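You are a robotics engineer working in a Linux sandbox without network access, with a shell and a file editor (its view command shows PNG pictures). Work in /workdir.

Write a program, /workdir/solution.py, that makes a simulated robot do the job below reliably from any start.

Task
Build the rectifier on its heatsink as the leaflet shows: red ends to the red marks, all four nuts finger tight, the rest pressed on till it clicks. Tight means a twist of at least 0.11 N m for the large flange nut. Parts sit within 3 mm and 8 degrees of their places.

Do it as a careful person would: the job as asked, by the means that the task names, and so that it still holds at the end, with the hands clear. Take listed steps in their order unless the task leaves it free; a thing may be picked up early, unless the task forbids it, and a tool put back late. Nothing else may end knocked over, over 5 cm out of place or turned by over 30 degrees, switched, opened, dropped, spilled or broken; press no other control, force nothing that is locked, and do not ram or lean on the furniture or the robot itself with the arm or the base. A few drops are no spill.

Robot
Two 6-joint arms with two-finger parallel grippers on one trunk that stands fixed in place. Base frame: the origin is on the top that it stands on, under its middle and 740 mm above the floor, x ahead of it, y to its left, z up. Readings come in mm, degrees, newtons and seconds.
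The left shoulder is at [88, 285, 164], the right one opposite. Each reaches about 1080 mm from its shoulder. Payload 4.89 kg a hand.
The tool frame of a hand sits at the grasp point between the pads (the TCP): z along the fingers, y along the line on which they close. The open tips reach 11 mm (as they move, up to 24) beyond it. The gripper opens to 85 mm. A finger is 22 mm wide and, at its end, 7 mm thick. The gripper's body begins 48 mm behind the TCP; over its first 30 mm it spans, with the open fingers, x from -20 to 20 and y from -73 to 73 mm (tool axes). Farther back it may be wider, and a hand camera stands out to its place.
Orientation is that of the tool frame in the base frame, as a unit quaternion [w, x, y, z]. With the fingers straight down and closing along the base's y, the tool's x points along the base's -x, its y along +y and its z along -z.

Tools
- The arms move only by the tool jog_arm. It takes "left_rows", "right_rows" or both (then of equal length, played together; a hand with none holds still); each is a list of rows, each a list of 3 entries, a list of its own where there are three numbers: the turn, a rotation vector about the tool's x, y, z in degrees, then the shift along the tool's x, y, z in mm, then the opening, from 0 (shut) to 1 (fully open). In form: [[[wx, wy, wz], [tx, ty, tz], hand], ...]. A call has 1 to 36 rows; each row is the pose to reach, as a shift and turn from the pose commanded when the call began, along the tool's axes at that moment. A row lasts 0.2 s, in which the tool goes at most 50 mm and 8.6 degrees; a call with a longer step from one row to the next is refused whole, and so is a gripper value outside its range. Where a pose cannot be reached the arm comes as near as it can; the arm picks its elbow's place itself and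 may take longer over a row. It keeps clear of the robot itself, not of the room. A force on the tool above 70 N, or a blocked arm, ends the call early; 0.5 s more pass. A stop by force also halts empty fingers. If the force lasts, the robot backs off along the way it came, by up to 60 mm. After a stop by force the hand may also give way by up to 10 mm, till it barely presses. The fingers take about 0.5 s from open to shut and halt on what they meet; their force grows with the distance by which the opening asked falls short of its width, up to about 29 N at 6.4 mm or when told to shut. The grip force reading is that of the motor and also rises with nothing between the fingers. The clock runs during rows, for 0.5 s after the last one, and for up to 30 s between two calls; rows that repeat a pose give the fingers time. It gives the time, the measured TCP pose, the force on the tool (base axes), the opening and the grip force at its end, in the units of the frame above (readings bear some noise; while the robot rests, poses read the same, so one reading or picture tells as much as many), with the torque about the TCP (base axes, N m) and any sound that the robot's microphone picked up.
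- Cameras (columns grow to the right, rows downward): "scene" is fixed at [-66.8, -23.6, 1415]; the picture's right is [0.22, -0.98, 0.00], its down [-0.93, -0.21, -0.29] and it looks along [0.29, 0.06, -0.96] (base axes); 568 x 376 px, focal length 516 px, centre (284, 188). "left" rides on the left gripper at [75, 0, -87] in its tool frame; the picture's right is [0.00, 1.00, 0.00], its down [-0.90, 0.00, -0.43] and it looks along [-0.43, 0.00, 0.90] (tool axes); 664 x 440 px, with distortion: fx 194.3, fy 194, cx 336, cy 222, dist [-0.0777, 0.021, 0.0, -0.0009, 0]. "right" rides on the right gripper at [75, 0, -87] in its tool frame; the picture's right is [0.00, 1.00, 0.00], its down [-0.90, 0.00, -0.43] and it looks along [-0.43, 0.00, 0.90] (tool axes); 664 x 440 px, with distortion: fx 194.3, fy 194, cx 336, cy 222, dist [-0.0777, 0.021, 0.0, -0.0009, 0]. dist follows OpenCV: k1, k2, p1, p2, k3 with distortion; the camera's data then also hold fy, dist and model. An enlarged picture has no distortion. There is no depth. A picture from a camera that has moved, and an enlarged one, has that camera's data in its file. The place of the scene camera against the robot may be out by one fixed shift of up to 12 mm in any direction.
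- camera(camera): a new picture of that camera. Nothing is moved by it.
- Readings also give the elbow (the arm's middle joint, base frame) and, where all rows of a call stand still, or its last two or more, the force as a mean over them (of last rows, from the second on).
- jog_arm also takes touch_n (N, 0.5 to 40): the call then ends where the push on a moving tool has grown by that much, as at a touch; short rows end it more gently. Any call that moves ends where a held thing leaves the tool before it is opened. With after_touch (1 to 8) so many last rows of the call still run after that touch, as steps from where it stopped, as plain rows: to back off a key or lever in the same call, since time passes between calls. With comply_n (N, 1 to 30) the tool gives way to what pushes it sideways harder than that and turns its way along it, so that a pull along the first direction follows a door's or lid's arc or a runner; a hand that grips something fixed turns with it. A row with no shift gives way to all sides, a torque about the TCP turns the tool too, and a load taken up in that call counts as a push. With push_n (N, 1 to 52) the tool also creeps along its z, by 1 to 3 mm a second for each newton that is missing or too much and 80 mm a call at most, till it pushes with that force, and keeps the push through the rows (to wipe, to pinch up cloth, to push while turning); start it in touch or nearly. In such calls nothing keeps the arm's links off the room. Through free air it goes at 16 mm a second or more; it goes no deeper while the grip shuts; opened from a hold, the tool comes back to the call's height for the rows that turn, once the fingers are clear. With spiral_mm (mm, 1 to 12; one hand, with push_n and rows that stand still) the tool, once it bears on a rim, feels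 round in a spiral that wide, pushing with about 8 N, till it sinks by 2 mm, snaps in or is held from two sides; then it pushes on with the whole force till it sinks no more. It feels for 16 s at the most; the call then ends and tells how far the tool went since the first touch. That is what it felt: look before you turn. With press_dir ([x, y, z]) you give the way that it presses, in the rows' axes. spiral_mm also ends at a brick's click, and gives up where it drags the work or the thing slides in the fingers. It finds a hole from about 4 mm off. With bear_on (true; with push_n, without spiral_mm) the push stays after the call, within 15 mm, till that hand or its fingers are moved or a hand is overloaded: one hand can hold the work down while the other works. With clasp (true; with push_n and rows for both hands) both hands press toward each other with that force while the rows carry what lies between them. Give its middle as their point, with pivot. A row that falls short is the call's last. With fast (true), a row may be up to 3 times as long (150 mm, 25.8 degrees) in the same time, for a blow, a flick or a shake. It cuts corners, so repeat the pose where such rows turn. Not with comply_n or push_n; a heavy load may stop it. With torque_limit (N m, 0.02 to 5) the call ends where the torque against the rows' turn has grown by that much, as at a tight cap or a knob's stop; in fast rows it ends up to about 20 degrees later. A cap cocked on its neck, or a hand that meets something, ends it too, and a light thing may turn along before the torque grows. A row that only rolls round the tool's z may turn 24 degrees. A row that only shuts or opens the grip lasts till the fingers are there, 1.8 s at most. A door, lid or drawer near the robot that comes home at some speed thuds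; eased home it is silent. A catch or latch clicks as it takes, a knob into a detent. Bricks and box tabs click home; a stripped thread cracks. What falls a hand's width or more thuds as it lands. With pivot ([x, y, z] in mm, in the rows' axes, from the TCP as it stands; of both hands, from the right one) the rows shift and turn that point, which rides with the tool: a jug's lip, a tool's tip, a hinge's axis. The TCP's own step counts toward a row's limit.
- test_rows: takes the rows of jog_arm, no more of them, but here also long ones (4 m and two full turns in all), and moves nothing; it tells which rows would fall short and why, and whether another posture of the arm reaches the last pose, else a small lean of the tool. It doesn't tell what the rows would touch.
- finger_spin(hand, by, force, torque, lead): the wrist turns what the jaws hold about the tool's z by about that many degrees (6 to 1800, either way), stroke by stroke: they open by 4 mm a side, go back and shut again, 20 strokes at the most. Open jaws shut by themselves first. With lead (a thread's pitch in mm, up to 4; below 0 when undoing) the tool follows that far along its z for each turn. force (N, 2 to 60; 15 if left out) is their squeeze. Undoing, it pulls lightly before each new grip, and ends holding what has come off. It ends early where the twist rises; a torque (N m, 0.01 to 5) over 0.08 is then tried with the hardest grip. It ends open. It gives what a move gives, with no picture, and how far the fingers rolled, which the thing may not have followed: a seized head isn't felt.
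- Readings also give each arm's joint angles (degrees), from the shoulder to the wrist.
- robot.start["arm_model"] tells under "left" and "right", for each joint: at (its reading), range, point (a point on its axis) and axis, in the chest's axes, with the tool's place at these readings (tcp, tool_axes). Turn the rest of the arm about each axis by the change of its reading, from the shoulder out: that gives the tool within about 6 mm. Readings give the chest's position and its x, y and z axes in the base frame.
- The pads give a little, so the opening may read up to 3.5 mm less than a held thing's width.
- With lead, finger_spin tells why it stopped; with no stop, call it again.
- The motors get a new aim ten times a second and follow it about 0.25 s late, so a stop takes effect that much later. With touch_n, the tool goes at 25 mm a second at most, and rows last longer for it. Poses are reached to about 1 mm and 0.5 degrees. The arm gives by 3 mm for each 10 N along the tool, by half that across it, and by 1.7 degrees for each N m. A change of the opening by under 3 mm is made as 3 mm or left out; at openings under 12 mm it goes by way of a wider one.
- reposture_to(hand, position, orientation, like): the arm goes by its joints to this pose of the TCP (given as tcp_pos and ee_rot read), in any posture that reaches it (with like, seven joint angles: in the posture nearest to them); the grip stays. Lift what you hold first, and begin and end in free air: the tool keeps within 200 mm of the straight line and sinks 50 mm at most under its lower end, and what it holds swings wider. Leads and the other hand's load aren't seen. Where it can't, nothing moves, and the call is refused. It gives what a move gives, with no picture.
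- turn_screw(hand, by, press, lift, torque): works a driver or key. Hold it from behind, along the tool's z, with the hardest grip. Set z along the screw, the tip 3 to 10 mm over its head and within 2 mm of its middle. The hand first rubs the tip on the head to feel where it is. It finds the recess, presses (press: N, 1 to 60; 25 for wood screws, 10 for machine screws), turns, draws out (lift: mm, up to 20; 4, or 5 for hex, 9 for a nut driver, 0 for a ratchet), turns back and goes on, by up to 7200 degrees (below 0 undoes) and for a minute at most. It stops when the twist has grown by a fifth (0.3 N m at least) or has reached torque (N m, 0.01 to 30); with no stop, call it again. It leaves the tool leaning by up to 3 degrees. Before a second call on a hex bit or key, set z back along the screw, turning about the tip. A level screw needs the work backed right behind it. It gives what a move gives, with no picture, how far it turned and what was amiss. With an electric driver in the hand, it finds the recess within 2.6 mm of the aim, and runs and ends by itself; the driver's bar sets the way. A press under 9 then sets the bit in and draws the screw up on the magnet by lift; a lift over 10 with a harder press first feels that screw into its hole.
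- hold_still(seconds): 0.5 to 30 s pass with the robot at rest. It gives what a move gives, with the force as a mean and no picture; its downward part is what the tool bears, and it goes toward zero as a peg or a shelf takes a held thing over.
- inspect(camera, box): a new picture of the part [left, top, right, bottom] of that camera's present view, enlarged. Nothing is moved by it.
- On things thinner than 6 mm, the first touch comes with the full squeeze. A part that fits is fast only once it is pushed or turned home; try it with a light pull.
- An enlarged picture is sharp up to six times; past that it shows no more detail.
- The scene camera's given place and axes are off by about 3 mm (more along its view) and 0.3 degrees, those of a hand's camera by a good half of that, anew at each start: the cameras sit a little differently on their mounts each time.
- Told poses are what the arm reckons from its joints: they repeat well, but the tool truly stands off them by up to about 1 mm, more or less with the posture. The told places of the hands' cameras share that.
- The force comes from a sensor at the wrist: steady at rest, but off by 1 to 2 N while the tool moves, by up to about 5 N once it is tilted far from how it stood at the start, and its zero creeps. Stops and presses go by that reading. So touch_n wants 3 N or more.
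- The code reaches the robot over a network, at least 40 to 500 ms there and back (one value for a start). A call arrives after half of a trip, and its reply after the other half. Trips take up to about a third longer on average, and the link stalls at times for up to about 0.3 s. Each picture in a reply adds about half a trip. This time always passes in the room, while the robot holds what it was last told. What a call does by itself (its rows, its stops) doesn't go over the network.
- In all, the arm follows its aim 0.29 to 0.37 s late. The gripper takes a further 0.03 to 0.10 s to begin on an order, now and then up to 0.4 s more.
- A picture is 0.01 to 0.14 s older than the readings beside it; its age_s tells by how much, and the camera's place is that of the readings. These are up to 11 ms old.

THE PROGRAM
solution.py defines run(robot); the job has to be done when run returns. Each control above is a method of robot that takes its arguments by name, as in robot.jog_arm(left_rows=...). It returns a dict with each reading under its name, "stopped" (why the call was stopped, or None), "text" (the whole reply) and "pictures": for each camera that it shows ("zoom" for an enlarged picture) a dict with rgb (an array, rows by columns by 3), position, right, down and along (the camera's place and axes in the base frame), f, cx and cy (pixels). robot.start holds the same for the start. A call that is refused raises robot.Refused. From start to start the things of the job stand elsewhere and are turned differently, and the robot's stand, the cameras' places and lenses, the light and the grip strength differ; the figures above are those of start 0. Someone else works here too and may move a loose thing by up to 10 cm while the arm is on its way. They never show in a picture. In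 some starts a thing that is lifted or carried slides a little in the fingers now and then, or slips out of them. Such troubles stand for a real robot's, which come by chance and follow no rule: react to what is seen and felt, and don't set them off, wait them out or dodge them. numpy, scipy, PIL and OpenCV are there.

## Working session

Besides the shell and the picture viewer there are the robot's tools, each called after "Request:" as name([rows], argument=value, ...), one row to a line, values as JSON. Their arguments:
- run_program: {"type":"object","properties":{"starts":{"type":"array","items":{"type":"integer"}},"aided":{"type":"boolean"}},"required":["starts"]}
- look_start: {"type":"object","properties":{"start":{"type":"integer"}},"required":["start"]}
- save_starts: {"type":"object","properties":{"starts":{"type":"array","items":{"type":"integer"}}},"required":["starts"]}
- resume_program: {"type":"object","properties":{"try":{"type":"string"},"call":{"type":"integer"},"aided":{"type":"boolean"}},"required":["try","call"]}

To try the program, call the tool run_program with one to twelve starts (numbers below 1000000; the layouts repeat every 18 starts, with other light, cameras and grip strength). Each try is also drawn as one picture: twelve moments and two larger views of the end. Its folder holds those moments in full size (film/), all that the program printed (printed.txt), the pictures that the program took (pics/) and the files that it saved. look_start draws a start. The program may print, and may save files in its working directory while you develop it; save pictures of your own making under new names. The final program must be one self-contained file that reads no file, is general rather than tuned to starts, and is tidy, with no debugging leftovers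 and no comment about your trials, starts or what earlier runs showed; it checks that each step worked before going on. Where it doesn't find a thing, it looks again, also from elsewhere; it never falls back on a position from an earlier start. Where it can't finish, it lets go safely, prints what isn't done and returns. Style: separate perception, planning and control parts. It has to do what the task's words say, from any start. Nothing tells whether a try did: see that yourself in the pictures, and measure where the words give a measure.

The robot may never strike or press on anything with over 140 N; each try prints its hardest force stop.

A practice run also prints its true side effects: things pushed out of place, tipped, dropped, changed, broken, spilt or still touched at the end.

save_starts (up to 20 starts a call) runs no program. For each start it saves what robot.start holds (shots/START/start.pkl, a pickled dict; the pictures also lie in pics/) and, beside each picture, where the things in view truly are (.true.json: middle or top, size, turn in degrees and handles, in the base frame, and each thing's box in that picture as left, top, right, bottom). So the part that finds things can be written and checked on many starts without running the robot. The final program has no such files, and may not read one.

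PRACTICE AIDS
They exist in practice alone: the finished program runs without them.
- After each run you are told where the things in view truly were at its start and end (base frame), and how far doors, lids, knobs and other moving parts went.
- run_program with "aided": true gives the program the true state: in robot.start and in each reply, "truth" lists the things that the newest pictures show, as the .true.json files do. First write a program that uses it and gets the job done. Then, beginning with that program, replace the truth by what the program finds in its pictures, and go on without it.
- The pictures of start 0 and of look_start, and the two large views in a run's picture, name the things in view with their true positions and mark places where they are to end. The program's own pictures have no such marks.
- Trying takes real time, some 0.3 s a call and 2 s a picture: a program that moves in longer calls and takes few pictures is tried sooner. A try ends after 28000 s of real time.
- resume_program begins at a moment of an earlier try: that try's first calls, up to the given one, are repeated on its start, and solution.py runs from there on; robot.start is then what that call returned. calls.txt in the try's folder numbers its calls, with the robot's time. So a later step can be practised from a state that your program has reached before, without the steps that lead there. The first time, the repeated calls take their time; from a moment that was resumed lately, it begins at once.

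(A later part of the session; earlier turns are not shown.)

```bash
cd /workdir; cat src/32_space.py src/34_moves.py
```

```text
TRAVEL_MARGIN = 18.0
LINK_MARGIN, CAMERA_MARGIN, LOAD_MARGIN = 27.0, 7.0, -10.0
CLUTTER_TOP = 50.0
PARKING = [np.array([swing, 150, 760, 0, 0, 0], float) for swing in (75, 120, 20, -30)]


class Room:
    """What the arms keep clear of: walls (outward normal, offset) and boxes (pose, low, high).
    The `work` is a box that the hands go near only when they have something to do there."""

    def __init__(self, walls, boxes, work):
        self.normals = np.array([normal for normal, _ in walls], float)
        self.offsets = np.array([offset for _, offset in walls], float)
        self.boxes, self.work = [self._box(*box) for box in boxes], self._box(*work)

    @staticmethod
    def _box(frame, low, high):
        return inverse(frame), np.add(low, high) / 2, np.subtract(high, low) / 2

    @staticmethod
    def _box_gap(box, spheres):
        back, middle, half = box
        beyond = np.abs(apply(back, spheres[:, :3]) - middle) - half
        return (np.linalg.norm(np.maximum(beyond, 0), axis=1) + np.minimum(beyond.max(1), 0)
                - spheres[:, 3]).min()

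    def clearance(self, spheres):
        walls = (self.offsets - spheres[:, :3] @ self.normals.T - spheres[:, 3:]).min()
        return min(walls, *(self._box_gap(box, spheres) for box in self.boxes))

    def headroom(self, spheres):
        """The gap to the work and to whatever may lie on the bench."""
        return min(self._box_gap(self.work, spheres), (spheres[:, 2] - spheres[:, 3]).min() - CLUTTER_TOP)


def unknown_room():
    """The space that is free wherever the heatsink may stand."""
    return Room([(X, 540), (Y, 650), (-Y, 650)], [(np.eye(4), (-600, 200, -700), (-185, 900, 310))],
                (np.eye(4), (380, -900, 0), (900, 900, 270)))


def known_room(bench):
    """The walls, a cabinet, the neighbour's things and the leaflet, as they stand to the heatsink."""
    x, y = bench.origin[:2, 3]
    leaflet, half = bench.leaflet, LEAFLET_WIDTH / 2 + 6
    if leaflet is None:
        leaflet, half = bench.origin @ pose((0, 165, -HEATSINK_TOP)), half + 80
    top = max([HEATSINK.high[2]] + [step.place[2, 3] + step.kind.shape.high[2] for step in STEPS[:bench.done]])
    return Room([(X, x + 430), (Y, y + 760)],
                [(pose((x, y, 0)), (-900, 280, -700), (-505, 800, 230)),
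                 (pose((x, y, 0)), (100, -1200, 0), (430, -560, 270)),
                 (leaflet @ pose(rotation=turn(X * -30)), (-half, 0, 0), (half, 120, 310))],
                (bench.heatsink, (-106, -75, -HEATSINK_TOP), (106, 75, top)))


def load_spheres(shape, held):
    """Spheres that enclose a shape held at a pose in the tool's frame."""
    size = shape.high - shape.low
    longest, count = size.argmax(), math.ceil(size.max() / 18)
    centres = np.tile(shape.middle, (count, 1))
    centres[:, longest] = shape.low[longest] + size[longest] * (np.arange(count) + 0.5) / count
    size[longest] /= count
    return np.c_[apply(held, centres), np.full(count, np.linalg.norm(size) / 2)]


class Space:
    """The free space of one arm, given the room, the other arm's spheres and what it carries
    (spheres in the tool's frame)."""

    def __init__(self, linkage, room, other, load=None):
        self.linkage, self.room, self.other = linkage, room, other
        load = np.zeros((0, 4)) if load is None else load
        self.carried = np.vstack([HAND_BEADS, FINGER_BEADS, load])
        self.margins = np.repeat([CAMERA_MARGIN, LINK_MARGIN, LOAD_MARGIN],
                                 [1, len(self.carried) - len(load) - 1, len(load)])

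    def _hand(self, tool):
        return np.c_[apply(tool, self.carried[:, :3]), self.carried[:, 3]]

    def gaps(self, posture, travelling=True):
        """The gaps of a posture to the room, the mast, the arms' links and the things below.
        At work, the hand and its load may come near the room and these things."""
        if not self.linkage.allows(posture):
            return np.full(5, -np.inf)
        upper, fore, wrist, _ = self.linkage.spheres(posture)
        hand = self._hand(self.linkage.tool(posture))
        outer = np.vstack([upper[5:], fore, wrist])
        shy = np.vstack([outer, hand]) if travelling else outer
        own = min(sphere_gap(wrist, upper) - LINK_MARGIN, sphere_gap(hand, upper, self.margins),
                  sphere_gap(hand, fore) + 10)
        return np.array([self.room.clearance(shy), sphere_gap(np.vstack([outer, hand]), MAST), own,
                         min(sphere_gap(outer, self.other) - LINK_MARGIN,
                             sphere_gap(hand, self.other, self.margins)),
                         self.room.headroom(shy)])

    def clearance(self, posture, travelling=True):
        return self.gaps(posture, travelling).min()

    def hover(self, tool, way, least):
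        """The pose from which the tool goes in: back along a way till it is free to travel."""
        for distance in np.arange(least, 240, 6.0):
            raised = shifted(tool, way * distance)
            there = self._hand(raised)
            if min(self.room.headroom(there), self.room.clearance(there)) > 4:
                break
        return raised

    def steps(self, start, goal, length=42.0, angle=7.5):
        """Postures from start to goal, close enough together to be rows."""
        shares = np.linspace(0, 1, 9)[:, None]
        tools = [self.linkage.tool(p) for p in start + shares * (goal - start)]
        longest = np.max([gap(a, b) for a, b in zip(tools, tools[1:])], 0) * 8
        count = max(1, math.ceil(max(longest[0] / length, longest[1] / angle,
                                     abs(goal[0] - start[0]) / 9)))
        return start + np.arange(1, count + 1)[:, None] / count * (goal - start)

    def path(self, start, goal):
        """Postures that lead from start to goal with room to spare, or None."""
        needed = np.minimum(TRAVEL_MARGIN, np.minimum(self.gaps(start), self.gaps(goal)) - 2)
        if not np.isfinite(needed).all():
            return None
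        for vias in self._detours(start, goal):
            if all((self.gaps(via) >= needed).all() for via in vias):
                corners = [start, *vias, goal]
                postures = np.vstack([self.steps(a, b) for a, b in zip(corners, corners[1:])])
                order = np.argsort(np.arange(len(postures)) % 4, kind="stable")
                if all((self.gaps(p) >= needed).all() for p in postures[order]):
                    return postures
        return None

    @staticmethod
    def _detours(start, goal):
        def raised(posture, height):
            return np.r_[posture[:2], max(posture[2], height), posture[3:]]

        yield []
        top = max(start[2], goal[2])
        for rise in (0, 40, 90, 160):
            yield [raised(start, top + rise), raised(goal, top + rise)]
        chance = np.random.default_rng(0)
        for attempt in range(400):
            ends = [start, goal] if attempt % 2 else [start + chance.random() * (goal - start)]
            scatter = np.array([12, 90, 70, 10, 10, 0]) * (0.5 + attempt % 160 / 80)
            vias = [end + scatter * chance.normal(size=6) + [0, 0, 40, 0, 0, 0] for end in ends]
            if attempt % 4 == 1:
                vias[0][5], vias[1][5] = start[5], goal[5]
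                vias.insert(1, np.r_[vias[0][:5], goal[5]] if attempt % 8 == 1
                            else np.r_[vias[1][:5], start[5]])
            yield vias


GREATEST_LEAN = 52.0
LEAST_ROOM, LEAST_GAP = 6.0, 2.0
SPIN_ROLLS = (0, 50, 100, 150)


class Hold:
    """A way to hold a part: the tool's pose in the part's frame."""

    def __init__(self, kind, grip, tool, cost=0.0):
        self.kind, self.grip, self.tool, self.cost = kind, grip, tool, cost
        self.load = load_spheres(kind.shape, inverse(tool))
        self.tips = apply(tool, [(x, y * (grip.width / 2 + 12), tip_reach(grip.width) - back)
                                 for x, back in PAD_CORNERS for y in (-1, 1)])

    def clears_level(self, where):
        """Whether the finger tips stay above the level that the part rests on."""
        return apply(where, self.tips)[:, 2].min() > apply(where, self.kind.shape.hull)[:, 2].min() + 1.8


PAD_CORNERS = ((-11, 3.4), (-8.4, 0), (8.4, 0), (11, 3.4))


def grip_rotation(grip, sign, slant):
    """The tool's orientation in a part's frame, slanted about the closing line from -z."""
    closing = sign * grip.axis
    return np.array([np.cross(closing, -Z), closing, -Z]).T @ turn(Y * slant)


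@functools.lru_cache(maxsize=None)
def holds(kind, grip, sign, slant):
    """The holds of one orientation in which the pads cover enough and nothing else touches."""
    rotation, found = grip_rotation(grip, sign, slant), []
    across, _, along = ((grip.patch - grip.middle) @ rotation).T
    hand = hand_shape(math.ceil(grip.width + 1))
    for shift in (0, -4, 4, -8, 8):
        for depth in along.max() + 0.05 - np.arange(0, 16, 1.5):
            cover = np.mean((np.abs(across - shift) < 10.5) & (along < depth))
            tool = pose(grip.middle + rotation @ (shift, 0, depth - tip_reach(grip.width)), rotation)
            if cover > 0.28 and shape_gap(hand, tool, kind.shape, np.eye(4), 1.0) > 0:
                found.append(Hold(kind, grip, tool, 3 * (1 - cover) + abs(shift) / 8))
    return sorted(found, key=lambda hold: hold.cost)


class Move:
    """One arm takes a thing in a hold and brings it to a goal, while the other is parked."""

    def __init__(self, side, parking, hold, opening, goal, cost, final):
        self.side, self.parking, self.hold, self.opening = side, parking, hold, opening
        self.goal, self.cost, self.final = goal, cost, final


class Planner:
    """Chooses arms, holds and spots. `active` is the side that is out, `posture` its posture."""

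    def __init__(self, bench, linkages, active, posture):
        self.bench, self.linkages, self.active, self.posture = bench, linkages, active, posture
        self.room = known_room(bench)
        self.parked = {(side, k): np.vstack(linkages[other_side(side)].spheres(parking))
                       for side in linkages for k, parking in enumerate(PARKING)}

    def direct(self, thing, step):
        """The move that takes a thing straight to its place, or None."""
        return self._best_move(thing, self._places(step), step)

    def relay(self, thing, step):
        """A move that sets a thing down, upright if it can, where it is easier to take."""
        move, lie = None, angle_between(thing.pose[2, :3], Z)
        for up in sorted(thing.kind.ups, key=lambda up: -up[2]):
            if move is None and angle_between(up, Z) < lie + 30:
                move = self._best_move(thing, self._spots(thing, up), None, step if up is Z else None)
        return move

    def clear_away(self, thing):
        """A neighbour of a thing that can't be taken, and a move that takes it out of the way."""
        neighbours = [(shape_gap(thing.kind.shape, thing.pose, kind.shape, other.pose, 60), other)
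                      for kind in KINDS if kind.grips for other in self.bench.known(kind) if other is not thing]
        for distance, other in sorted(neighbours, key=lambda pair: pair[0]):
            move = distance < 60 and self._best_move(other, self._spots(other, Z), None)
            if move:
                return other, move
        return None, None

    def unload(self, side, parking, hold, where):
        """The pose on the bench in which to let go of a part that is held at a pose: at rest on a
        free spot if that can be done, else there as it hangs, else straight below."""
        thing, obstacles = Thing(hold.kind, where), self.bench.obstacles()
        for up in (max(hold.kind.ups, key=lambda up: up @ where[2, :3]), -hold.tool[:3, 2]):
            for _, goal in sorted(self._spots(thing, up, 0), key=lambda goal: goal[0] + gap(goal[1], where)[1] / 40):
                if self._station(side, parking, hold, goal, obstacles)[0] < math.inf:
                    return goal
        return shifted(where, -Z * thing.hull[:, 2].min())

    def working_pose(self, side, parking, step, height, opening):
        """The best pose with the finger tips at a height over the place of a step."""
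        grip, place = Grip(X, opening, (0, 0, 0), 0, 0), self.bench.place(step)
        options = []
        for yaw in range(0, 360, 180 if step.kind is SENSOR else 30):
            tool = pose((0, 0, height + tip_reach(opening)), pointing_down(yaw + 90))
            cost, _ = self._station(side, parking, Hold(step.kind, grip, tool), place, self.bench.obstacles(), (0,))
            roll = self.linkages[side].posture(place @ tool)[5] if cost < math.inf else 0
            options.append((cost, abs(roll), yaw, place @ tool))
        cost, *_, tool = min(options)
        if cost == math.inf:
            raise Setback("there is no room to work on it")
        return tool

    def _places(self, step):
        """The poses that the part may have in its place."""
        period = 30 if step.kind.round else step.kind.period
        return [(0.0, self.bench.place(step) @ pose(rotation=turn(Z * yaw))) for yaw in range(0, 360, period)]

    def _spots(self, thing, up, least_way=60):
        """Free poses on the bench, each with a cost: best in the middle and not far away."""
        bench, shape, spots = self.bench, thing.kind.shape, []
        cells = bench.cells[(bench.looks > 0) & (bench.odds == 1)]
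        way = np.linalg.norm(cells[:, :2] - thing.middle[:2], axis=1)
        costs = np.linalg.norm((cells[:, :2] - (350, 0)) / (60, 150), axis=1) + way / 200
        taken = np.vstack([apply(where, other.points)[::5, :2] for other, where in bench.obstacles(thing)])
        for k in np.argsort(costs):
            if (way[k] >= least_way and all(np.linalg.norm(cells[k] - spot) > 60 for _, spot in spots)
                    and np.linalg.norm(taken - cells[k, :2], axis=1).min() > shape.radius * 0.8 + 30
                    and not self._under_leaflet(cells[k])):
                spots.append((costs[k], cells[k]))
            if len(spots) == 6:
                break
        return [(cost, resting(thing.kind, up, yaw, spot)) for cost, spot in spots for yaw in range(0, 360, 45)]

    def _under_leaflet(self, point):
        return self.room.clearance(np.r_[point + 30 * Z, 0][None]) < 30

    def _best_move(self, thing, goals, step, next_step=None):
        """The cheapest move of a thing to one of the goals (cost, pose). With a step, the goals
        are its places; with a next step, that has to be possible from the goal."""
        obstacles, best = self.bench.obstacles(thing), None
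        take = functools.lru_cache(maxsize=None)(
            lambda side, parking, hold: self._station(side, parking, hold, thing.pose, obstacles))
        follows = functools.lru_cache(maxsize=None)(
            lambda number: self._follows(thing, goals[number][1], next_step))
        options = self._options(thing, goals, step)
        for parking in range(len(PARKING)):
            for least, side, orientation, number in options:
                if best and least > best.cost - 0.2 or not best and follows.cache_info().misses > 5:
                    break
                goal = goals[number][1]
                for hold in self._usable(holds(*orientation), thing.pose, goal, step):
                    cost, opening = take(side, parking, hold)
                    cost += least + hold.cost
                    if cost < (best.cost if best else math.inf):
                        cost += self._station(side, parking, hold, goal, obstacles, (10, 6), step)[0]
                    if cost < (best.cost if best else math.inf) and (not next_step or follows(number)):
                        best = Move(side, parking, hold, opening, goal, cost, step is not None)
            if best:
                break
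        return best

    def _follows(self, thing, where, step):
        there, thing.pose = thing.pose, where
        move = self._best_move(thing, self._places(step), step)
        thing.pose = there
        return move is not None

    @staticmethod
    def _usable(candidates, start, goal, step):
        """The best hold of each sideways shift that keeps the tips off what the part rests on."""
        best = {}
        for hold in candidates:
            shift = round((hold.tool[:3, 3] - hold.grip.middle) @ hold.tool[:3, 0])
            if shift not in best and hold.clears_level(start) and hold.clears_level(goal):
                best[shift] = hold
        return [hold for shift, hold in best.items() if not (shift and step and step.kind.round)]

    def _options(self, thing, goals, step):
        """(least cost, side, orientation of the hold, number of the goal), cheapest first."""
        kind, options = thing.kind, []
        for (rank, grip), sign in itertools.product(enumerate(kind.grips), (1, -1)):
            for slant in (0,) if step else range(-180, 180, 15):
                rotation = grip_rotation(grip, sign, slant)
                orientation = (kind, grip, sign, slant)
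                starts = self._rough_costs(thing.pose, grip, rotation, True)
                for number, (cost, goal) in enumerate(goals if starts else ()):
                    ends = self._rough_costs(goal, grip, rotation, False)
                    options += [(cost + starts[side] + ends[side] + (0 if kind.round else rank),
                                 side, orientation, number) for side in starts if side in ends]
        return sorted(options, key=lambda option: option[0])

    def _rough_costs(self, where, grip, rotation, first):
        """For the arms that can reach a grip: the cost of leaning, of rolling and of getting there."""
        rotation = where[:3, :3] @ rotation
        lean = math.degrees(math.acos(min(1.0, -rotation[2, 2])))
        if lean > GREATEST_LEAN or abs(rotation[2, 1]) > 0.55:
            return {}
        tool = pose(apply(where, grip.middle) - 18 * rotation[:, 2], rotation)
        costs = {}
        for side, linkage in self.linkages.items():
            posture = linkage.posture(tool)
            if linkage.allows(posture):
                costs[side] = lean / 8 + (posture[5] / 130) ** 2
                if first:
                    costs[side] += abs(posture[5] - self.posture[5]) / 150 if side == self.active else 2.0
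                    costs[side] += 3 * max(0.0, -rotation[2, 0])
        return costs

    def _station(self, side, parking, hold, where, obstacles, plays=(16, 11, 7), step=None):
        """The cost of taking or leaving a part at a pose (inf where that can't be done), and the
        opening to do it with: the part's width and the greatest play that there is room for."""
        tool, linkage = where @ hold.tool, self.linkages[side]
        empty = Space(linkage, self.room, self.parked[side, parking])
        loaded = Space(linkage, self.room, self.parked[side, parking], hold.load)
        posture = linkage.posture(tool)
        room = empty.clearance(posture, False)
        if room > LEAST_ROOM:
            room = min(room, empty.clearance(linkage.posture(empty.hover(tool, -tool[:3, 2], 60)), False),
                       loaded.clearance(linkage.posture(loaded.hover(tool, Z, 40)), False))
        mishaps = self.bench.mishaps_near(side, tool)
        if room <= LEAST_ROOM or mishaps > 1:
            return math.inf, None
        cost = 5 * ramp(room, 22, LEAST_ROOM) ** 2 + 5 * mishaps
        if step and step.fastening == "screw":
            sweep = min(empty.clearance(np.r_[posture[:5], roll * linkage.mirror[1]], False) for roll in SPIN_ROLLS)
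            cost += 12 * ramp(sweep, 20, -10)
        options = [(math.inf, None)]
        for rank, play in enumerate(plays):
            opening = min(FULL_OPENING, round(hold.grip.width + play))
            hand = hand_shape(opening)
            nearest = min(apply(tool, hand.hull)[:, 2].min() + 6,
                          *(shape_gap(hand, tool, shape, there, 7.0) for shape, there in obstacles))
            if nearest > LEAST_GAP:
                options.append((cost + 0.7 * rank + 4 * ramp(nearest, 6, LEAST_GAP) * (not step), opening))
            if nearest > (LEAST_GAP if step else 6):
                break
        return min(options)


def other_side(side):
    return "left" if side == "right" else "right"
```

```bash
cd /workdir; cat src/40_control.py src/42_crew.py dev/trace.py dev/h_drop.py dev/s1.py dev/build.py dev/res.py
```

```text
# ======================================================================================
# Control: moving the arms and taking pictures
# ======================================================================================

POSE_SCATTER = np.diag(np.square([0.4] * 3 + [0.2] * 3))
SHORTFALL = 4.0


class Arm:
    """One arm with its gripper and camera. The rows of a call count from the commanded pose,
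    which is not told, so `aim` estimates it from the rows given and the poses measured."""

    def __init__(self, robot, side):
        self.robot, self.side = robot, side
        self.linkage = Linkage(robot.start["arm_model"][side], np.array(robot.start["chest position"]))
        self.read(robot.start)
        self.hand = min(1.0, self.width / FULL_OPENING)
        self.forget_aim()
        self.lens = View(robot.start["pictures"][side])
        self.lens_on_tool = inverse(self.tool) @ self.lens.told
        self.mount, self.mount_share, self.calibrations = np.eye(4), 0.0, 0
        self.hold = None

    def read(self, reply):
        self.reply = reply
        w, x, y, z = reply[self.side + "_ee_rot"]
        self.tool = pose(reply[self.side + "_tcp_pos"], Rotation.from_quat([x, y, z, w]).as_matrix())
        self.width = max(0.0, reply[self.side + "_grip_width"])
        self.force = np.array(reply[self.side + "_wrist_force"], float)
        return reply

    def call(self, name, **arguments):
        try:
            return getattr(self.robot, name)(**arguments)
        except self.robot.Refused as refusal:
            self.forget_aim()
            raise Setback(f"{name} was refused: {refusal}") from refusal

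    @property
    def holding(self):
        """Whether the shut fingers stand as far apart as the part that they should hold is wide."""
        width = self.hold.grip.width if self.hold else math.inf
        return self.hand == 0 and max(width - 4.5, 0.4 * width) < self.width < width + 3.5

    @property
    def load(self):
        """The pose of the part in the hand."""
        return self.tool @ inverse(self.hold.tool)

    @property
    def calibrated(self):
        return self.mount_share > 0.8 or self.calibrations > 3

    @property
    def posture(self):
        return self.linkage.posture(self.tool)

    def forget_aim(self):
        self.aim, self.doubt = self.tool.copy(), POSE_SCATTER.copy()

    def _learn_aim(self, target):
        carry = np.eye(6)
        carry[:3, 3:] = np.radians(np.cross(np.eye(3), target[:3, 3] - self.aim[:3, 3]).T)
        doubt = carry @ self.doubt @ carry.T + 0.01 * POSE_SCATTER
        miss = np.r_[self.tool[:3, 3] - target[:3, 3], turn_vector(self.tool[:3, :3] @ target[:3, :3].T)]
        if np.linalg.norm(self.force) > 4.0:
            self.aim, self.doubt = target, doubt
        elif miss @ np.linalg.solve(doubt + POSE_SCATTER, miss) > 40:
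            self.forget_aim()
        else:
            gain = doubt @ np.linalg.inv(doubt + POSE_SCATTER)
            self.aim, self.doubt = nudged(target, gain @ miss, target[:3, 3]), doubt - gain @ doubt

    def jog(self, poses, **options):
        """One call through the poses. Tells whether it ran to its end."""
        steps = [inverse(self.aim) @ target for target in poses]
        rows = [[turn_vector(step).tolist(), step[:3, 3].tolist(), self.hand] for step in steps]
        reply = self.read(self.call("jog_arm", **{self.side + "_rows": rows}, **options))
        if reply["stopped"] or "push_n" in options or "comply_n" in options:
            self.forget_aim()
        else:
            self._learn_aim(poses[-1])
        return not reply["stopped"]

    def follow(self, poses, **options):
        """Goes through the poses in as many calls as it takes. Tells whether all ran."""
        poses = list(poses)
        while poses:
            count = 1
            while count < min(36, len(poses)) and gap(self.aim, poses[count])[1] < 150:
                count += 1
            if not self.jog(poses[:count], **options):
                return False
            if count < len(poses) and gap(self.tool, poses[count])[0] > 48:
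                return False
            poses = poses[count:]
        return True

    def slide(self, target, step=30.0, **options):
        """Goes straight to a pose."""
        distance, angle = gap(self.aim, target)
        count = max(1, math.ceil(max(distance / step, angle / 7.5)))
        swing = turn_vector(self.aim[:3, :3].T @ target[:3, :3])
        return self.follow([pose(self.aim[:3, 3] + share * (target[:3, 3] - self.aim[:3, 3]),
                                 self.aim[:3, :3] @ turn(share * swing))
                            for share in np.arange(1, count + 1) / count], **options)

    def move(self, target, step=30.0):
        """Goes straight to a pose through what should be free air."""
        ran = self.slide(target, step)
        if ran and max(gap(self.tool, target)) > SHORTFALL:
            self.forget_aim()
            ran = self.slide(target, step)
        self._check(ran, target)

    def travel(self, poses):
        self._check(self.follow(poses), poses[-1])

    def _check(self, ran, target):
        if self.hold and not self.holding:
            raise Setback("the part has left the fingers")
        if not ran:
            raise Setback(f"the {self.side} arm was stopped: {self.reply['stopped']}", 2)
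        if max(gap(self.tool, target)) > SHORTFALL:
            raise Setback(f"the {self.side} arm fell short of its pose", 2)

    def feel(self, target, force=4.0, step=3.0):
        """Goes gently toward a pose. Tells whether it touched something on the way."""
        touched = not self.slide(target, step, touch_n=force)
        self._check(True, self.tool if touched else target)
        return touched

    def press(self, force, rows=4, **options):
        """Pushes along the fingers where the tool stands. Tells whether something clicked."""
        self.jog([self.aim] * rows, push_n=force, **options)
        return bool(re.search(r"heard:.*(snap|click)", self.reply["text"]))

    def twist(self, angle, pivot, force):
        """Turns the tool clockwise about the vertical through a point, and pushes meanwhile."""
        self.jog([nudged(self.aim, np.r_[0, 0, 0, -Z * part], pivot) for part in np.arange(7.5, angle + 1, 7.5)],
                 push_n=force)

    def spin(self, angle, torque):
        """Turns a nut with the fingers. Gives how far they rolled, and why they stopped early."""
        reply = self.read(self.call("finger_spin", hand=self.side, by=angle, force=15, torque=torque,
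                                    lead=PITCH))
        self.forget_aim()
        self.hand = min(1.0, self.width / FULL_OPENING)
        rolled = re.search(r"fingers rolled: (-?[\d.]+)", reply["text"])
        return abs(float(rolled.group(1))) if rolled else 0.0, reply["stopped"]

    def set_opening(self, width):
        """The opening for the rows to come."""
        self.hand = float(np.clip(width / FULL_OPENING, 0, 1))

    def open_to(self, width):
        self.set_opening(width)
        self.jog([self.aim])

    def calibrate(self):
        """Finds how the camera sits on the hand, from the pads at several openings."""
        hand, views = self.hand, []
        for width in (44, 32, 20):
            self.open_to(width)
            self.read(self.call("hold_still", seconds=0.5))
            views.append(self.look_at(apply(self.tool, pads_shape(self.width).hull)))
        fit = fit_mount(views)
        if fit.share > max(self.mount_share, 0.5):
            self.mount, self.mount_share = fit.pose, fit.share
        self.calibrations += 1
        self.open_to(hand * FULL_OPENING)

    def predicted_view(self, tool):
        """The hand's whole picture as it would be with the tool at a pose."""
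        view = copy.copy(self.lens)
        view.told, view.mount = tool @ self.lens_on_tool, self.mount
        return view

    def _view(self, picture):
        view = View(picture, self.mount, opening=self.width)
        view.tool = view.told @ inverse(self.lens_on_tool)
        return view

    def look(self, box=None):
        """A picture of the whole view, or an enlarged one of a box in it."""
        if box is None:
            return self._view(self.call("camera", camera=self.side)["pictures"][self.side])
        return self._view(self.call("inspect", camera=self.side, box=box)["pictures"]["zoom"])

    def look_at(self, points, margin=8.0):
        """An enlarged picture that just takes in the points, with a margin in mm."""
        whole = self.predicted_view(self.tool)
        pixels, size = whole.project(points), np.array([whole.width, whole.height], float)
        low, high = np.clip(pixels.min(0), 0, size), np.clip(pixels.max(0), 0, size)
        extent = high - low + 2 * margin * whole.scale(np.mean(points, 0))
        half = size / 2 * np.clip((extent / size).max(), 1 / 6, 1)
        middle = np.clip((low + high) / 2, half, size - half)
        return self.look([int(round(v)) for v in (*(middle - half), *(middle + half))])


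class Crew:
    """Both arms: one is out at a time, while the other is parked."""

    def __init__(self, robot):
        self.arms = {side: Arm(robot, side) for side in ("left", "right")}
        self.linkages = {side: arm.linkage for side, arm in self.arms.items()}
        self.arm, self.parking, self.room = self.arms["right"], 0, unknown_room()

    def space(self, arm=None):
        arm = arm or self.arm
        other = self.arms[other_side(arm.side)]
        return Space(arm.linkage, self.room, np.vstack(other.linkage.spheres(other.posture)),
                     arm.hold.load if arm.hold else None)

    def spheres(self):
        """The robot as it stands, but for the hand that is out."""
        return np.vstack([MAST, self.space().other, *self.arm.linkage.spheres(self.arm.posture)[:3]])

    def _reach(self, arm, posture):
        """Takes an arm to a posture. Tells whether there was a way."""
        if posture is not None and np.abs(arm.posture - posture).max() < 2:
            return True
        path = None if posture is None else self.space(arm).path(arm.linkage.posture(arm.aim), posture)
        if path is not None:
            arm.travel([arm.linkage.tool(step) for step in path])
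        return path is not None

    def go(self, tool):
        """Takes the arm that is out to a pose in free air."""
        if not self._reach(self.arm, self.arm.linkage.posture(tool)):
            raise Setback(f"the {self.arm.side} arm has no free way", 2)
        if not self.arm.calibrated and not self.arm.hold:
            self.arm.calibrate()

    def go_before(self, tool):
        """Brings the empty hand to where it goes in along its fingers."""
        self.go(self.space().hover(tool, -tool[:3, 2], 60))

    def go_over(self, tool):
        """Brings the loaded hand to where it goes straight down."""
        self.go(self.space().hover(tool, Z, 40))

    def back_out(self, least=0):
        """Takes the hand out of the work: straight up with a load, else back along its fingers."""
        arm = self.arm
        goal = self.space().hover(arm.aim, Z if arm.hold else -arm.aim[:3, 2], least)
        if gap(goal, arm.aim)[0] > 1:
            arm.move(goal)

    def use(self, side, parking=0):
        """Parks the other arm, so that this one can go out."""
        arm, other = self.arms[side], self.arms[other_side(side)]
        if not (self._reach(other, PARKING[parking])
                or self._reach(arm, PARKING[0]) and self._reach(other, PARKING[parking])):
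            raise Setback(f"the {other.side} arm has no way to park", 1)
        self.arm, self.parking = arm, parking

    def raise_hands(self):
        for arm in self.arms.values():
            if arm.tool[2, 3] < LOOKOUT_HEIGHT:
                arm.slide(shifted(arm.aim, Z * (LOOKOUT_HEIGHT - arm.tool[2, 3])), 40)

    def park(self):
        self._reach(self.arm, PARKING[0])


# ---- development tracing
import pickle, time, traceback, builtins
np.set_printoptions(precision=2,suppress=True,linewidth=200)
LOG=[]; TRUTH=[None]; TRACE=open('trace.txt','w'); CLOCK=[0.0]
def tr(*a):
    TRACE.write(f'[{CLOCK[0]:6.1f}] '+' '.join(str(x) for x in a)+'\n'); TRACE.flush()
def print(*a):
    tr('PRINT',*a)
    if not str(a[0]).endswith(': done'): builtins.print(f'[{CLOCK[0]:.0f}]',' '.join(str(x) for x in a)[:130])
def f2(a): return np.round(np.asarray(a,float),2).tolist()
def vid(view): return getattr(view,'number',None)
_view=Arm._view
def _v(self,picture):
    v=_view(self,picture); v.number=len(LOG)
    LOG.append(dict(tag='',arm=self.side,clock=CLOCK[0],view=dict(jpg=cv2.imencode('.jpg',v.rgb[...,::-1],[1,96,cv2.IMWRITE_JPEG_SAMPLING_FACTOR,cv2.IMWRITE_JPEG_SAMPLING_FACTOR_444])[1],told=v.told,focal=v.focal,centre=v.centre,distortion=v.distortion,tool=v.tool,opening=v.opening,mount=v.mount),calls=[],truth=TRUTH[0]))
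    return v
Arm._view=_v
_call=Arm.call; NCALL=[0]
def _c(self,name,**a):
    r=_call(self,name,**a); NCALL[0]+=1
    if 'clock' in r: CLOCK[0]=r['clock']
    TRUTH[0]=r.get('truth')
    if name not in ('camera','inspect'):
        extra=[l[:160] for l in r['text'].split('\n') if l.strip() and not l.startswith(('clock','left_','right_','chest')) and 'joints allow' not in l and not (r['stopped'] and r['stopped'] in l)]
        opts={k:v for k,v in a.items() if 'rows' not in k and k!='hand'}
        if opts or extra or r['stopped'] or VERBOSE:
            s=self.side; tr(f'  #{NCALL[0]}',name,s[0],len(a.get(s+'_rows',[])),opts,r[s+'_tcp_pos'],'F',r[s+'_wrist_force'],'w',r[s+'_grip_width'],(r['stopped'] or '')[:90],*extra)
    return r
Arm.call=_c; VERBOSE=False
def kname(x): return x.name if isinstance(x,Kind) else ('T',x.kind.name,x.pose.copy(),x.quality) if isinstance(x,Thing) else x
def note(view,name,**d):
    e=LOG[view.number]; e['tag']+=name+' '; e['calls'].append((name,d))
def diff(a,b,shape,axes=np.eye(3)): return f2(axes.T@(apply(a,shape.middle)-apply(b,shape.middle))),f2(axes.T@turn_vector(a[:3,:3]@b[:3,:3].T))
def wrapf(name,after):
    f=globals()[name]
    def g(*a,**k):
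        r=f(*a,**k); after(r,*a,**k); return r
    globals()[name]=g
wrapf('fit_mount',lambda r,vs:([note(v,'pads') for v in vs],tr(' mount',vid(vs[0]),f2(r.pose[:3,3]),f2(turn_vector(r.pose)),round(r.share,2))))
wrapf('examine',lambda r,v,t,ks,tu,sp,fx:(note(v,'examine',kind=t.kind.name,start=t.pose.copy(),pose=r.pose if r else None,spheres=sp.astype('f4')),tr(' examine',vid(v),t.kind.name,f2(t.middle),r and (round(r.quality,2),diff(r.pose,t.pose,t.kind.shape),'up',f2(r.pose[2,:3])))))
wrapf('fit_lying',lambda r,v,t:(note(v,'lying',kind=t.kind.name,start=t.pose.copy(),pose=r.pose),tr(' lying',vid(v),round(r.share,2),diff(r.pose,t.pose,t.kind.shape))))
wrapf('fit_held',lambda r,v,k,h:(note(v,'held',kind=k.name,start=v.tool@h,pose=r.pose),tr(' held',vid(v),round(r.share,2),diff(r.pose,v.tool@h,k.shape,v.tool[:3,:3]))))
wrapf('fit_work',lambda r,v,d,H,c,dist:(note(v,'work',done=d,start=H,pose=r.pose),tr(' work',vid(v),round(r.share,2),r.count,diff(r.pose,H,HEATSINK),f2(r.pose[:3,3]))))
wrapf('fit_placed',lambda r,v,k,p,o:(note(v,'placed',kind=k.name,start=p,pose=r.pose),tr(' placed',vid(v),round(r.share,2),diff(r.pose,p,k.shape))))
def wrapm(cls,name,before=None,after=None):
    f=getattr(cls,name)
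    def g(self,*a,**k):
        if before: before(self,*a,**k)
        r=f(self,*a,**k)
        if after: after(self,r,*a,**k)
        return r
    setattr(cls,name,g)
def things(b): return ' '.join(f"{t.kind.name.split()[0 if 'sleeved' in t.kind.name else -1][:4]}{t.quality:.2f}@{t.middle[0]:.0f},{t.middle[1]:.0f}"+(f't{angle_between(t.pose[:3,2],Z):.0f}' if t.pose[2,2]<.99 else '') for t in b.loose)
def _plan(self,r,low,high,tiles):
    first=len(LOG)-1-len(tiles); LOG[first]['tag']+='plan '; LOG[first]['calls'].append(('plan',dict(low=low,high=high,n=1+len(tiles),spheres=self.crew.spheres().astype('f4'),H=self.bench and self.bench.heatsink,done=self.bench and self.bench.done)))
    tr('plan view',first,self.arm.side,f2(self.arm.tool[:3,3]),round(heading(-self.arm.tool[:3,0])),low.round(),high.round(),len(tiles))
wrapm(Job,'plan_view',after=_plan)
wrapm(Job,'take_in',after=lambda s,r,*a:tr(' known',things(s.bench),'leaflet',s.bench.leaflet is not None and f2(s.bench.leaflet[:2,3]),'unseen',round(((s.bench.looks<=0)*s.bench.odds).sum()/s.bench.odds.sum(),2)))
wrapm(Job,'choose',after=lambda s,r,t,st:tr('move',st.name,r[0].kind.name,f2(r[0].middle),r[1].side,'park',r[1].parking,'grip',r[0].kind.grips.index(r[1].hold.grip),'open',r[1].opening,'cost',round(r[1].cost,1),'lean',round(angle_between((r[0].pose@r[1].hold.tool)[:3,2],-Z)),'final' if r[1].final else f2(r[1].goal[:3,3])))
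STATES={}
def _state(s,step):
    b=s.bench; STATES[NCALL[0]]=dict(H=b.heatsink,leaflet=b.leaflet,done=b.done,looks=b.looks.copy(),loose=[(t.kind.name,t.pose,t.quality) for t in b.loose],tumbled=[k.name for k in b.tumbled],mounts={k:(a.mount,a.calibrated) for k,a in s.crew.arms.items()},side=s.arm.side,parking=s.crew.parking)
    tr(f'== attempt {step.name} after call {NCALL[0]}')
wrapm(Job,'attempt',before=_state)
RESUME=None; HOOK=None
def run(robot):
    try:
        if RESUME:
            if 'left' not in robot.start.get('pictures',{}) or 'right' not in robot.start['pictures']:
                robot.start['pictures']={c:robot.camera(camera=c)['pictures'][c] for c in ('left','right')}; NCALL[0]+=2
            st=pickle.loads(RESUME); NCALL[0]+=st['call']; job=Job(robot); b=job.bench=Bench(st['H']); K={k.name:k for k in KINDS}
            b.leaflet=st['leaflet']; b.leaflet_finder.best=lambda:st['leaflet']; b.done=st['done']; b.looks[:]=st['looks']; b.loose=[Thing(K[k],p,q) for k,p,q in st['loose']]; b.tumbled={K[k] for k in st['tumbled']}
            for k,(m,c) in st['mounts'].items(): job.crew.arms[k].mount,job.crew.arms[k].mount_share=m,0.9*c
            job.crew.arm=job.crew.arms[st['side']]; job.crew.parking=st['parking']; job.planner()
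            job.find_heatsink=job.survey=lambda:True
        else: job=Job(robot)
        if HOOK: HOOK(job)
        else: job.run()
    except Exception:
        tr(traceback.format_exc()); builtins.print(traceback.format_exc()[-700:])
    finally:
        pickle.dump(LOG,open('log.pkl','wb')); pickle.dump(STATES,open('states.pkl','wb'))
def HOOK(job):
    job.persist('h',job.find_heatsink); job.persist('s',job.survey); b=job.bench
    x,y=b.origin[:2,3]; done={(315,225):1,(315,-75):4,(215,25):2,(265,-25):6}.get((round((x-15)/50)*50+15,round((y-25)/50)*50+25),6)
    for step in STEPS[:done]:
        job.persist(step.name,functools.partial(job.attempt,step)); b.done+=1; job.progress=Progress()
    rng=np.random.default_rng(done)
    def install(step,variant):
        arm=job.arm; place=b.place(step)@variant
        for k in range(8):
            goal=place.copy(); goal[2,3]=46
            goal[:2,3]=apply(b.heatsink,np.r_[rng.uniform(-1,1,2)*(70,40),0])[:2] if step.kind.shape.radius<40 else place[:2,3]+rng.uniform(-20,20,2)
            try: job.crew.go_over(goal@arm.hold.tool); break
            except Setback: pass
        tr('DROP',step.name,f2(arm.load[:3,3])); arm.hold=None; arm.open_to(FULL_OPENING); job.progress.laid=job.progress.fast=True
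        job.crew.back_out(60); got=0
        for dx,dy,yaw in ((-60,0,0),(0,60,90),(0,-60,-90),(-40,60,0),(-40,-60,0),(60,0,180)):
            tool=pose((*(b.heatsink[:2,3]+(dx,dy)),330),pointing_down(yaw))
            try:
                if job.crew.space().clearance(arm.linkage.posture(tool))<15: continue
                job.crew.go(tool)
            except Setback: continue
            v=arm.look_at(apply(b.heatsink,HEATSINK_BODY.hull),25); note(v,'stray',kind=step.kind.name,H=b.heatsink,done=b.done,spheres=job.crew.spheres().astype('f4')); got+=1
            if got==2: break
    job.install=install
    todo=[s for s in STEPS[done:] if s.name!='black link' and (done>=4 or s.name not in('nut 3','nut 4'))]
    todo.sort(key=lambda s:s.kind.shape.radius>60)
    for step in todo:
        try: job.persist(step.name,functools.partial(job.attempt,step))
        except Setback as e: print(e)
        job.progress=Progress()
exec(open('/workdir/dev/lib.py').read())
K={k.name:k for k in KINDS}
def samples(starts=(58,60,61,67),run=24):
    for s in starts:
        L=log_of(run,s); idx=[i for i,e in enumerate(L) if 'stray' in e['tag']]
        for a,b in zip(idx[::2],idx[1::2]):
            d=L[a]['calls'][0][1]; kind=K[d['kind']]; bench=Bench(d['H']); bench.done=d['done']
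            T=[t for t in L[a]['truth'] if t['name']==kind.name and (np.abs(apply(inverse(d['H']),t['centre'])[:2])<(125,95)).all()
               and not any(np.linalg.norm(apply(bench.place(st),kind.shape.middle)-t['centre'])<3 for st in STEPS[:bench.done] if st.kind is kind)]
            if T: yield s,a,kind,bench,[mkview(L[a]),mkview(L[b])],[L[a]['calls'][0][1]['spheres'],L[b]['calls'][0][1]['spheres']],T
def err(kind,where,T):
    h=apply(where,kind.shape.hull); c=apply(where,kind.shape.middle); t=min(T,key=lambda t:np.linalg.norm(c-t['centre']))
    return np.linalg.norm((c-t['centre'])[:2]),c[2]-t['centre'][2],angle_between(where[:3,2],Z),t['tilt']
if __name__=='__main__':
  for s,a,kind,bench,views,spheres,T in samples():
    t0=time.time(); v=views[0]; bench.heatsink=fit_work(v,bench.done,bench.heatsink,[],4.0).pose
    S=Search(v,kind,apply(bench.heatsink,Z*15),110,bench,spheres[0]); G=S.guesses(12); t1=time.time()
    R=[]
    for gain,where in G:
        f=fit_pose([v],kind.shape,where,spread((5,5,5),(12,12,12)),reaches_for(v,where[:3,3],kind.shape.radius**0.5),lambda v:hand_cover(v)+[(assembly_shape(bench.done),shifted(bench.heatsink,-Z*3))])
        R.append((f.share,gain,*err(kind,f.pose,T)))
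    print(s,a,kind.name.split()[-1][:5],f'{t1-t0:.1f}+{time.time()-t1:.1f}s','tilt',T[-1]['tilt'],' '.join(f"[{r[0]:.2f} g{r[1]:.2f} d{r[2]:.0f} z{r[3]:.0f} t{r[4]:.0f}]" for r in sorted(R,reverse=True)[:3]),'| g',' '.join(f"{r[1]:.2f}{'*' if r[2]<8 else ''}" for r in R[::2]))
import glob,sys
src=''.join(open(f).read() for f in sorted(glob.glob('/workdir/src/*.py')))
for extra in sys.argv[1:]: src+='\n\n'+open(extra).read()
src=src.rstrip()+'\n'
compile(src,'solution.py','exec')
open('/workdir/solution.py','w').write(src)
print(len(src.split('\n')),'lines')
"""build solution.py for resuming: run start call [hookfile]"""
import sys,pickle,subprocess,glob
run,start,call=int(sys.argv[1]),sys.argv[2],int(sys.argv[3])
st=pickle.load(open(glob.glob(f'/workdir/runs/{run:03d}_start{start}*/states.pkl')[0],'rb'))[call]; st['call']=call
open('/workdir/dev/_resume.py','w').write(f'RESUME={pickle.dumps(st)!r}\n')
subprocess.run(['python3','/workdir/dev/build.py','/workdir/dev/trace.py','/workdir/dev/_resume.py']+sys.argv[4:])
```

```bash
cd /workdir; python3 dev/build.py dev/trace.py; nproc; free -g | head -2; du -sh runs; df -h /workdir | tail -1
```

```text
2572 lines
2
               total        used        free      shared  buff/cache   available
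Mem:               3           0           3           0           0           3
1.7G	runs
/dev/vda        252G  3.2G   78G   4% /
```

Request:
run_program(starts=[76,78,79,83])

```text
start 76: the program ran to its end; ended at 912 s after 309 calls; force stops 0; side effects: none; picture: runs/025_start76/film.png
truly, at the start (base frame, mm): red sleeved link middle [267.0, 536.0, 21.0], turned -7.0 degrees; black sleeved link middle [456.0, 261.0, 21.0], turned 71.0 degrees; diode module middle [188.0, 409.0, 18.0], turned -130.0 degrees; large flange nut middle [254.0, 27.0, 6.0], turned -47.0 degrees; large flange nut middle [416.0, 68.0, 6.0], turned -144.0 degrees; diode module middle [145.0, 187.0, 18.0], turned 89.0 degrees; large flange nut middle [418.0, 351.0, 6.0], turned 178.0 degrees; large flange nut middle [343.0, 39.0, 6.0], turned -23.0 degrees; terminal boot middle [407.0, 2.0, 14.0], turned 162.0 degrees; current sensor middle [209.0, -109.0, 9.0], turned -125.0 degrees; thermal switch middle [462.0, 92.0, 10.0], turned -50.0 degrees; snubber capacitor middle [170.0, 89.0, 13.0], turned -20.0 degrees; link rest middle [410.0, 460.0, 7.0], turned -90.0 degrees; finned heatsink middle [315.0, 225.0, 33.0], turned -90.0 degrees; leaflet middle [629.0, 225.0, 133.0], turned -90.0 degrees
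truly, at the end (base frame, mm): red sleeved link middle [295.0, 207.0, 93.0], turned -90.0 degrees; black sleeved link middle [335.0, 243.0, 93.0], turned 90.0 degrees; diode module middle [315.0, 261.0, 64.0], turned -91.0 degrees; large flange nut middle [335.0, 189.0, 81.0], turned 86.0 degrees; large flange nut middle [335.0, 261.0, 81.0], turned 36.0 degrees; diode module middle [315.0, 189.0, 64.0], turned -91.0 degrees; large flange nut middle [295.0, 189.0, 81.0], turned -86.0 degrees; large flange nut middle [295.0, 261.0, 81.0], turned 126.0 degrees; terminal boot middle [295.0, 140.0, 104.0], turned 90.0 degrees; current sensor middle [335.0, 310.0, 99.0], turned 90.0 degrees; thermal switch middle [350.0, 147.0, 56.0], turned -47.0 degrees; snubber capacitor middle [279.0, 303.0, 59.0], turned -90.0 degrees
[74] second diode module: the right arm fell short of its pose

start 78: the program ran to its end; ended at 1034 s after 352 calls; force stops 0; side effects: none; picture: runs/025_start78/film.png
truly, at the start (base frame, mm): red sleeved link middle [486.0, 219.0, 21.0], turned 97.0 degrees; black sleeved link middle [400.0, 288.0, 21.0], turned -87.0 degrees; diode module middle [98.0, 221.0, 18.0], turned 53.0 degrees; large flange nut middle [285.0, -302.0, 6.0], turned 63.0 degrees; large flange nut middle [149.0, -57.0, 6.0], turned 72.0 degrees; diode module middle [463.0, -77.0, 18.0], turned 163.0 degrees; large flange nut middle [484.0, -168.0, 6.0], turned -5.0 degrees; large flange nut middle [221.0, -127.0, 6.0], turned 44.0 degrees; terminal boot middle [486.0, -208.0, 14.0], turned -135.0 degrees; current sensor middle [186.0, -368.0, 9.0], turned 180.0 degrees; thermal switch middle [260.0, -255.0, 10.0], turned -107.0 degrees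; snubber capacitor middle [412.0, -289.0, 13.0], turned 13.0 degrees; finned heatsink middle [315.0, -75.0, 33.0], turned -90.0 degrees; leaflet middle [619.0, -88.0, 133.0], turned -90.0 degrees; link rest middle [410.0, 160.0, 7.0], turned -90.0 degrees; vent grille middle [415.0, -700.0, 8.0], turned -87.0 degrees
truly, at the end (base frame, mm): red sleeved link middle [295.0, -93.0, 93.0], turned -90.0 degrees; black sleeved link middle [334.0, -57.0, 93.0], turned 90.0 degrees; diode module middle [315.0, -111.0, 64.0], turned -90.0 degrees; large flange nut middle [335.0, -110.0, 81.0], turned -172.0 degrees; large flange nut middle [295.0, -111.0, 81.0], turned -175.0 degrees; diode module middle [315.0, -39.0, 64.0], turned -90.0 degrees; large flange nut middle [335.0, -38.0, 81.0], turned -146.0 degrees; large flange nut middle [295.0, -39.0, 81.0], turned -175.0 degrees; terminal boot middle [295.0, -159.0, 104.0], turned -90.0 degrees; current sensor middle [334.0, 10.0, 99.0], turned -90.0 degrees; thermal switch middle [350.0, -153.0, 56.0], turned -77.0 degrees; snubber capacitor middle [279.0, 4.0, 59.0], turned 90.0 degrees
[238] nut 1: the part has left the fingers
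[995] current sensor: the part has left the fingers

start 79: the program ran to its end; ended at 1042 s after 337 calls; force stops 0; side effects: none; picture: runs/025_start79/film.png
truly, at the start (base frame, mm): red sleeved link middle [52.0, 139.0, 21.0], turned 97.0 degrees; black sleeved link middle [312.0, 422.0, 21.0], turned -65.0 degrees; diode module middle [357.0, 148.0, 18.0], turned -126.0 degrees; diode module middle [198.0, 422.0, 18.0], turned 159.0 degrees; large flange nut middle [202.0, 203.0, 6.0], turned -170.0 degrees; terminal boot middle [202.0, -168.0, 14.0], turned -94.0 degrees; current sensor middle [368.0, -11.0, 9.0], turned -6.0 degrees; thermal switch middle [101.0, -44.0, 10.0], turned 83.0 degrees; snubber capacitor middle [255.0, -186.0, 13.0], turned -59.0 degrees; leaflet middle [529.0, 25.0, 133.0], turned -90.0 degrees; link rest middle [263.0, 289.0, 7.0], turned -77.0 degrees; finned heatsink middle [215.0, 25.0, 33.0], turned -90.0 degrees
truly, at the end (base frame, mm): red sleeved link middle [195.0, 7.0, 93.0], turned -90.0 degrees; black sleeved link middle [234.0, 43.0, 93.0], turned 90.0 degrees; diode module middle [215.0, -11.0, 64.0], turned -90.0 degrees; large flange nut middle [195.0, 61.0, 81.0], turned -56.0 degrees; large flange nut middle [195.0, -11.0, 81.0], turned 10.0 degrees; diode module middle [215.0, 61.0, 64.0], turned -90.0 degrees; large flange nut middle [235.0, 61.0, 81.0], turned -24.0 degrees; large flange nut middle [235.0, -11.0, 81.0], turned -173.0 degrees; terminal boot middle [195.0, -60.0, 104.0], turned -90.0 degrees; current sensor middle [234.0, 109.0, 99.0], turned -90.0 degrees; thermal switch middle [250.0, -53.0, 56.0], turned -8.0 degrees; snubber capacitor middle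 [179.0, 103.0, 59.0], turned 90.0 degrees
[796] nut 4: the large flange nut has moved

start 83: the program ran to its end; ended at 898 s after 296 calls; force stops 0; side effects: none; picture: runs/025_start83/film.png
truly, at the start (base frame, mm): red sleeved link middle [262.0, 223.0, 21.0], turned 165.0 degrees; black sleeved link middle [520.0, 236.0, 21.0], turned 124.0 degrees; diode module middle [157.0, -105.0, 18.0], turned -49.0 degrees; large flange nut middle [374.0, -233.0, 6.0], turned 84.0 degrees; large flange nut middle [425.0, -92.0, 6.0], turned 115.0 degrees; diode module middle [228.0, 106.0, 18.0], turned 60.0 degrees; large flange nut middle [431.0, -247.0, 6.0], turned -36.0 degrees; large flange nut middle [206.0, -313.0, 6.0], turned -5.0 degrees; terminal boot middle [267.0, -335.0, 14.0], turned 177.0 degrees; current sensor middle [432.0, -3.0, 9.0], turned -82.0 degrees; thermal switch middle [390.0, -281.0, 10.0], turned -163.0 degrees; snubber capacitor middle [477.0, -220.0, 13.0], turned 165.0 degrees; leaflet middle [629.0, -75.0, 133.0], turned -90.0 degrees; link rest middle [410.0, 160.0, 7.0], turned -90.0 degrees; finned heatsink middle [315.0, -75.0, 33.0], turned -90.0 degrees; vent grille middle [415.0, -700.0, 8.0], turned -87.0 degrees
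truly, at the end (base frame, mm): red sleeved link middle [295.0, -93.0, 93.0], turned -90.0 degrees; black sleeved link middle [335.0, -56.0, 93.0], turned 90.0 degrees; diode module middle [315.0, -111.0, 64.0], turned -90.0 degrees; large flange nut middle [335.0, -39.0, 81.0], turned -146.0 degrees; large flange nut middle [295.0, -111.0, 81.0], turned -52.0 degrees; diode module middle [315.0, -39.0, 64.0], turned -91.0 degrees; large flange nut middle [295.0, -38.0, 81.0], turned 125.0 degrees; large flange nut middle [335.0, -110.0, 81.0], turned 155.0 degrees; terminal boot middle [295.0, -160.0, 104.0], turned 90.0 degrees; current sensor middle [335.0, 11.0, 99.0], turned 90.0 degrees; thermal switch middle [350.0, -153.0, 56.0], turned -133.0 degrees; snubber capacitor middle [279.0, 3.0, 59.0], turned -90.0 degrees
```

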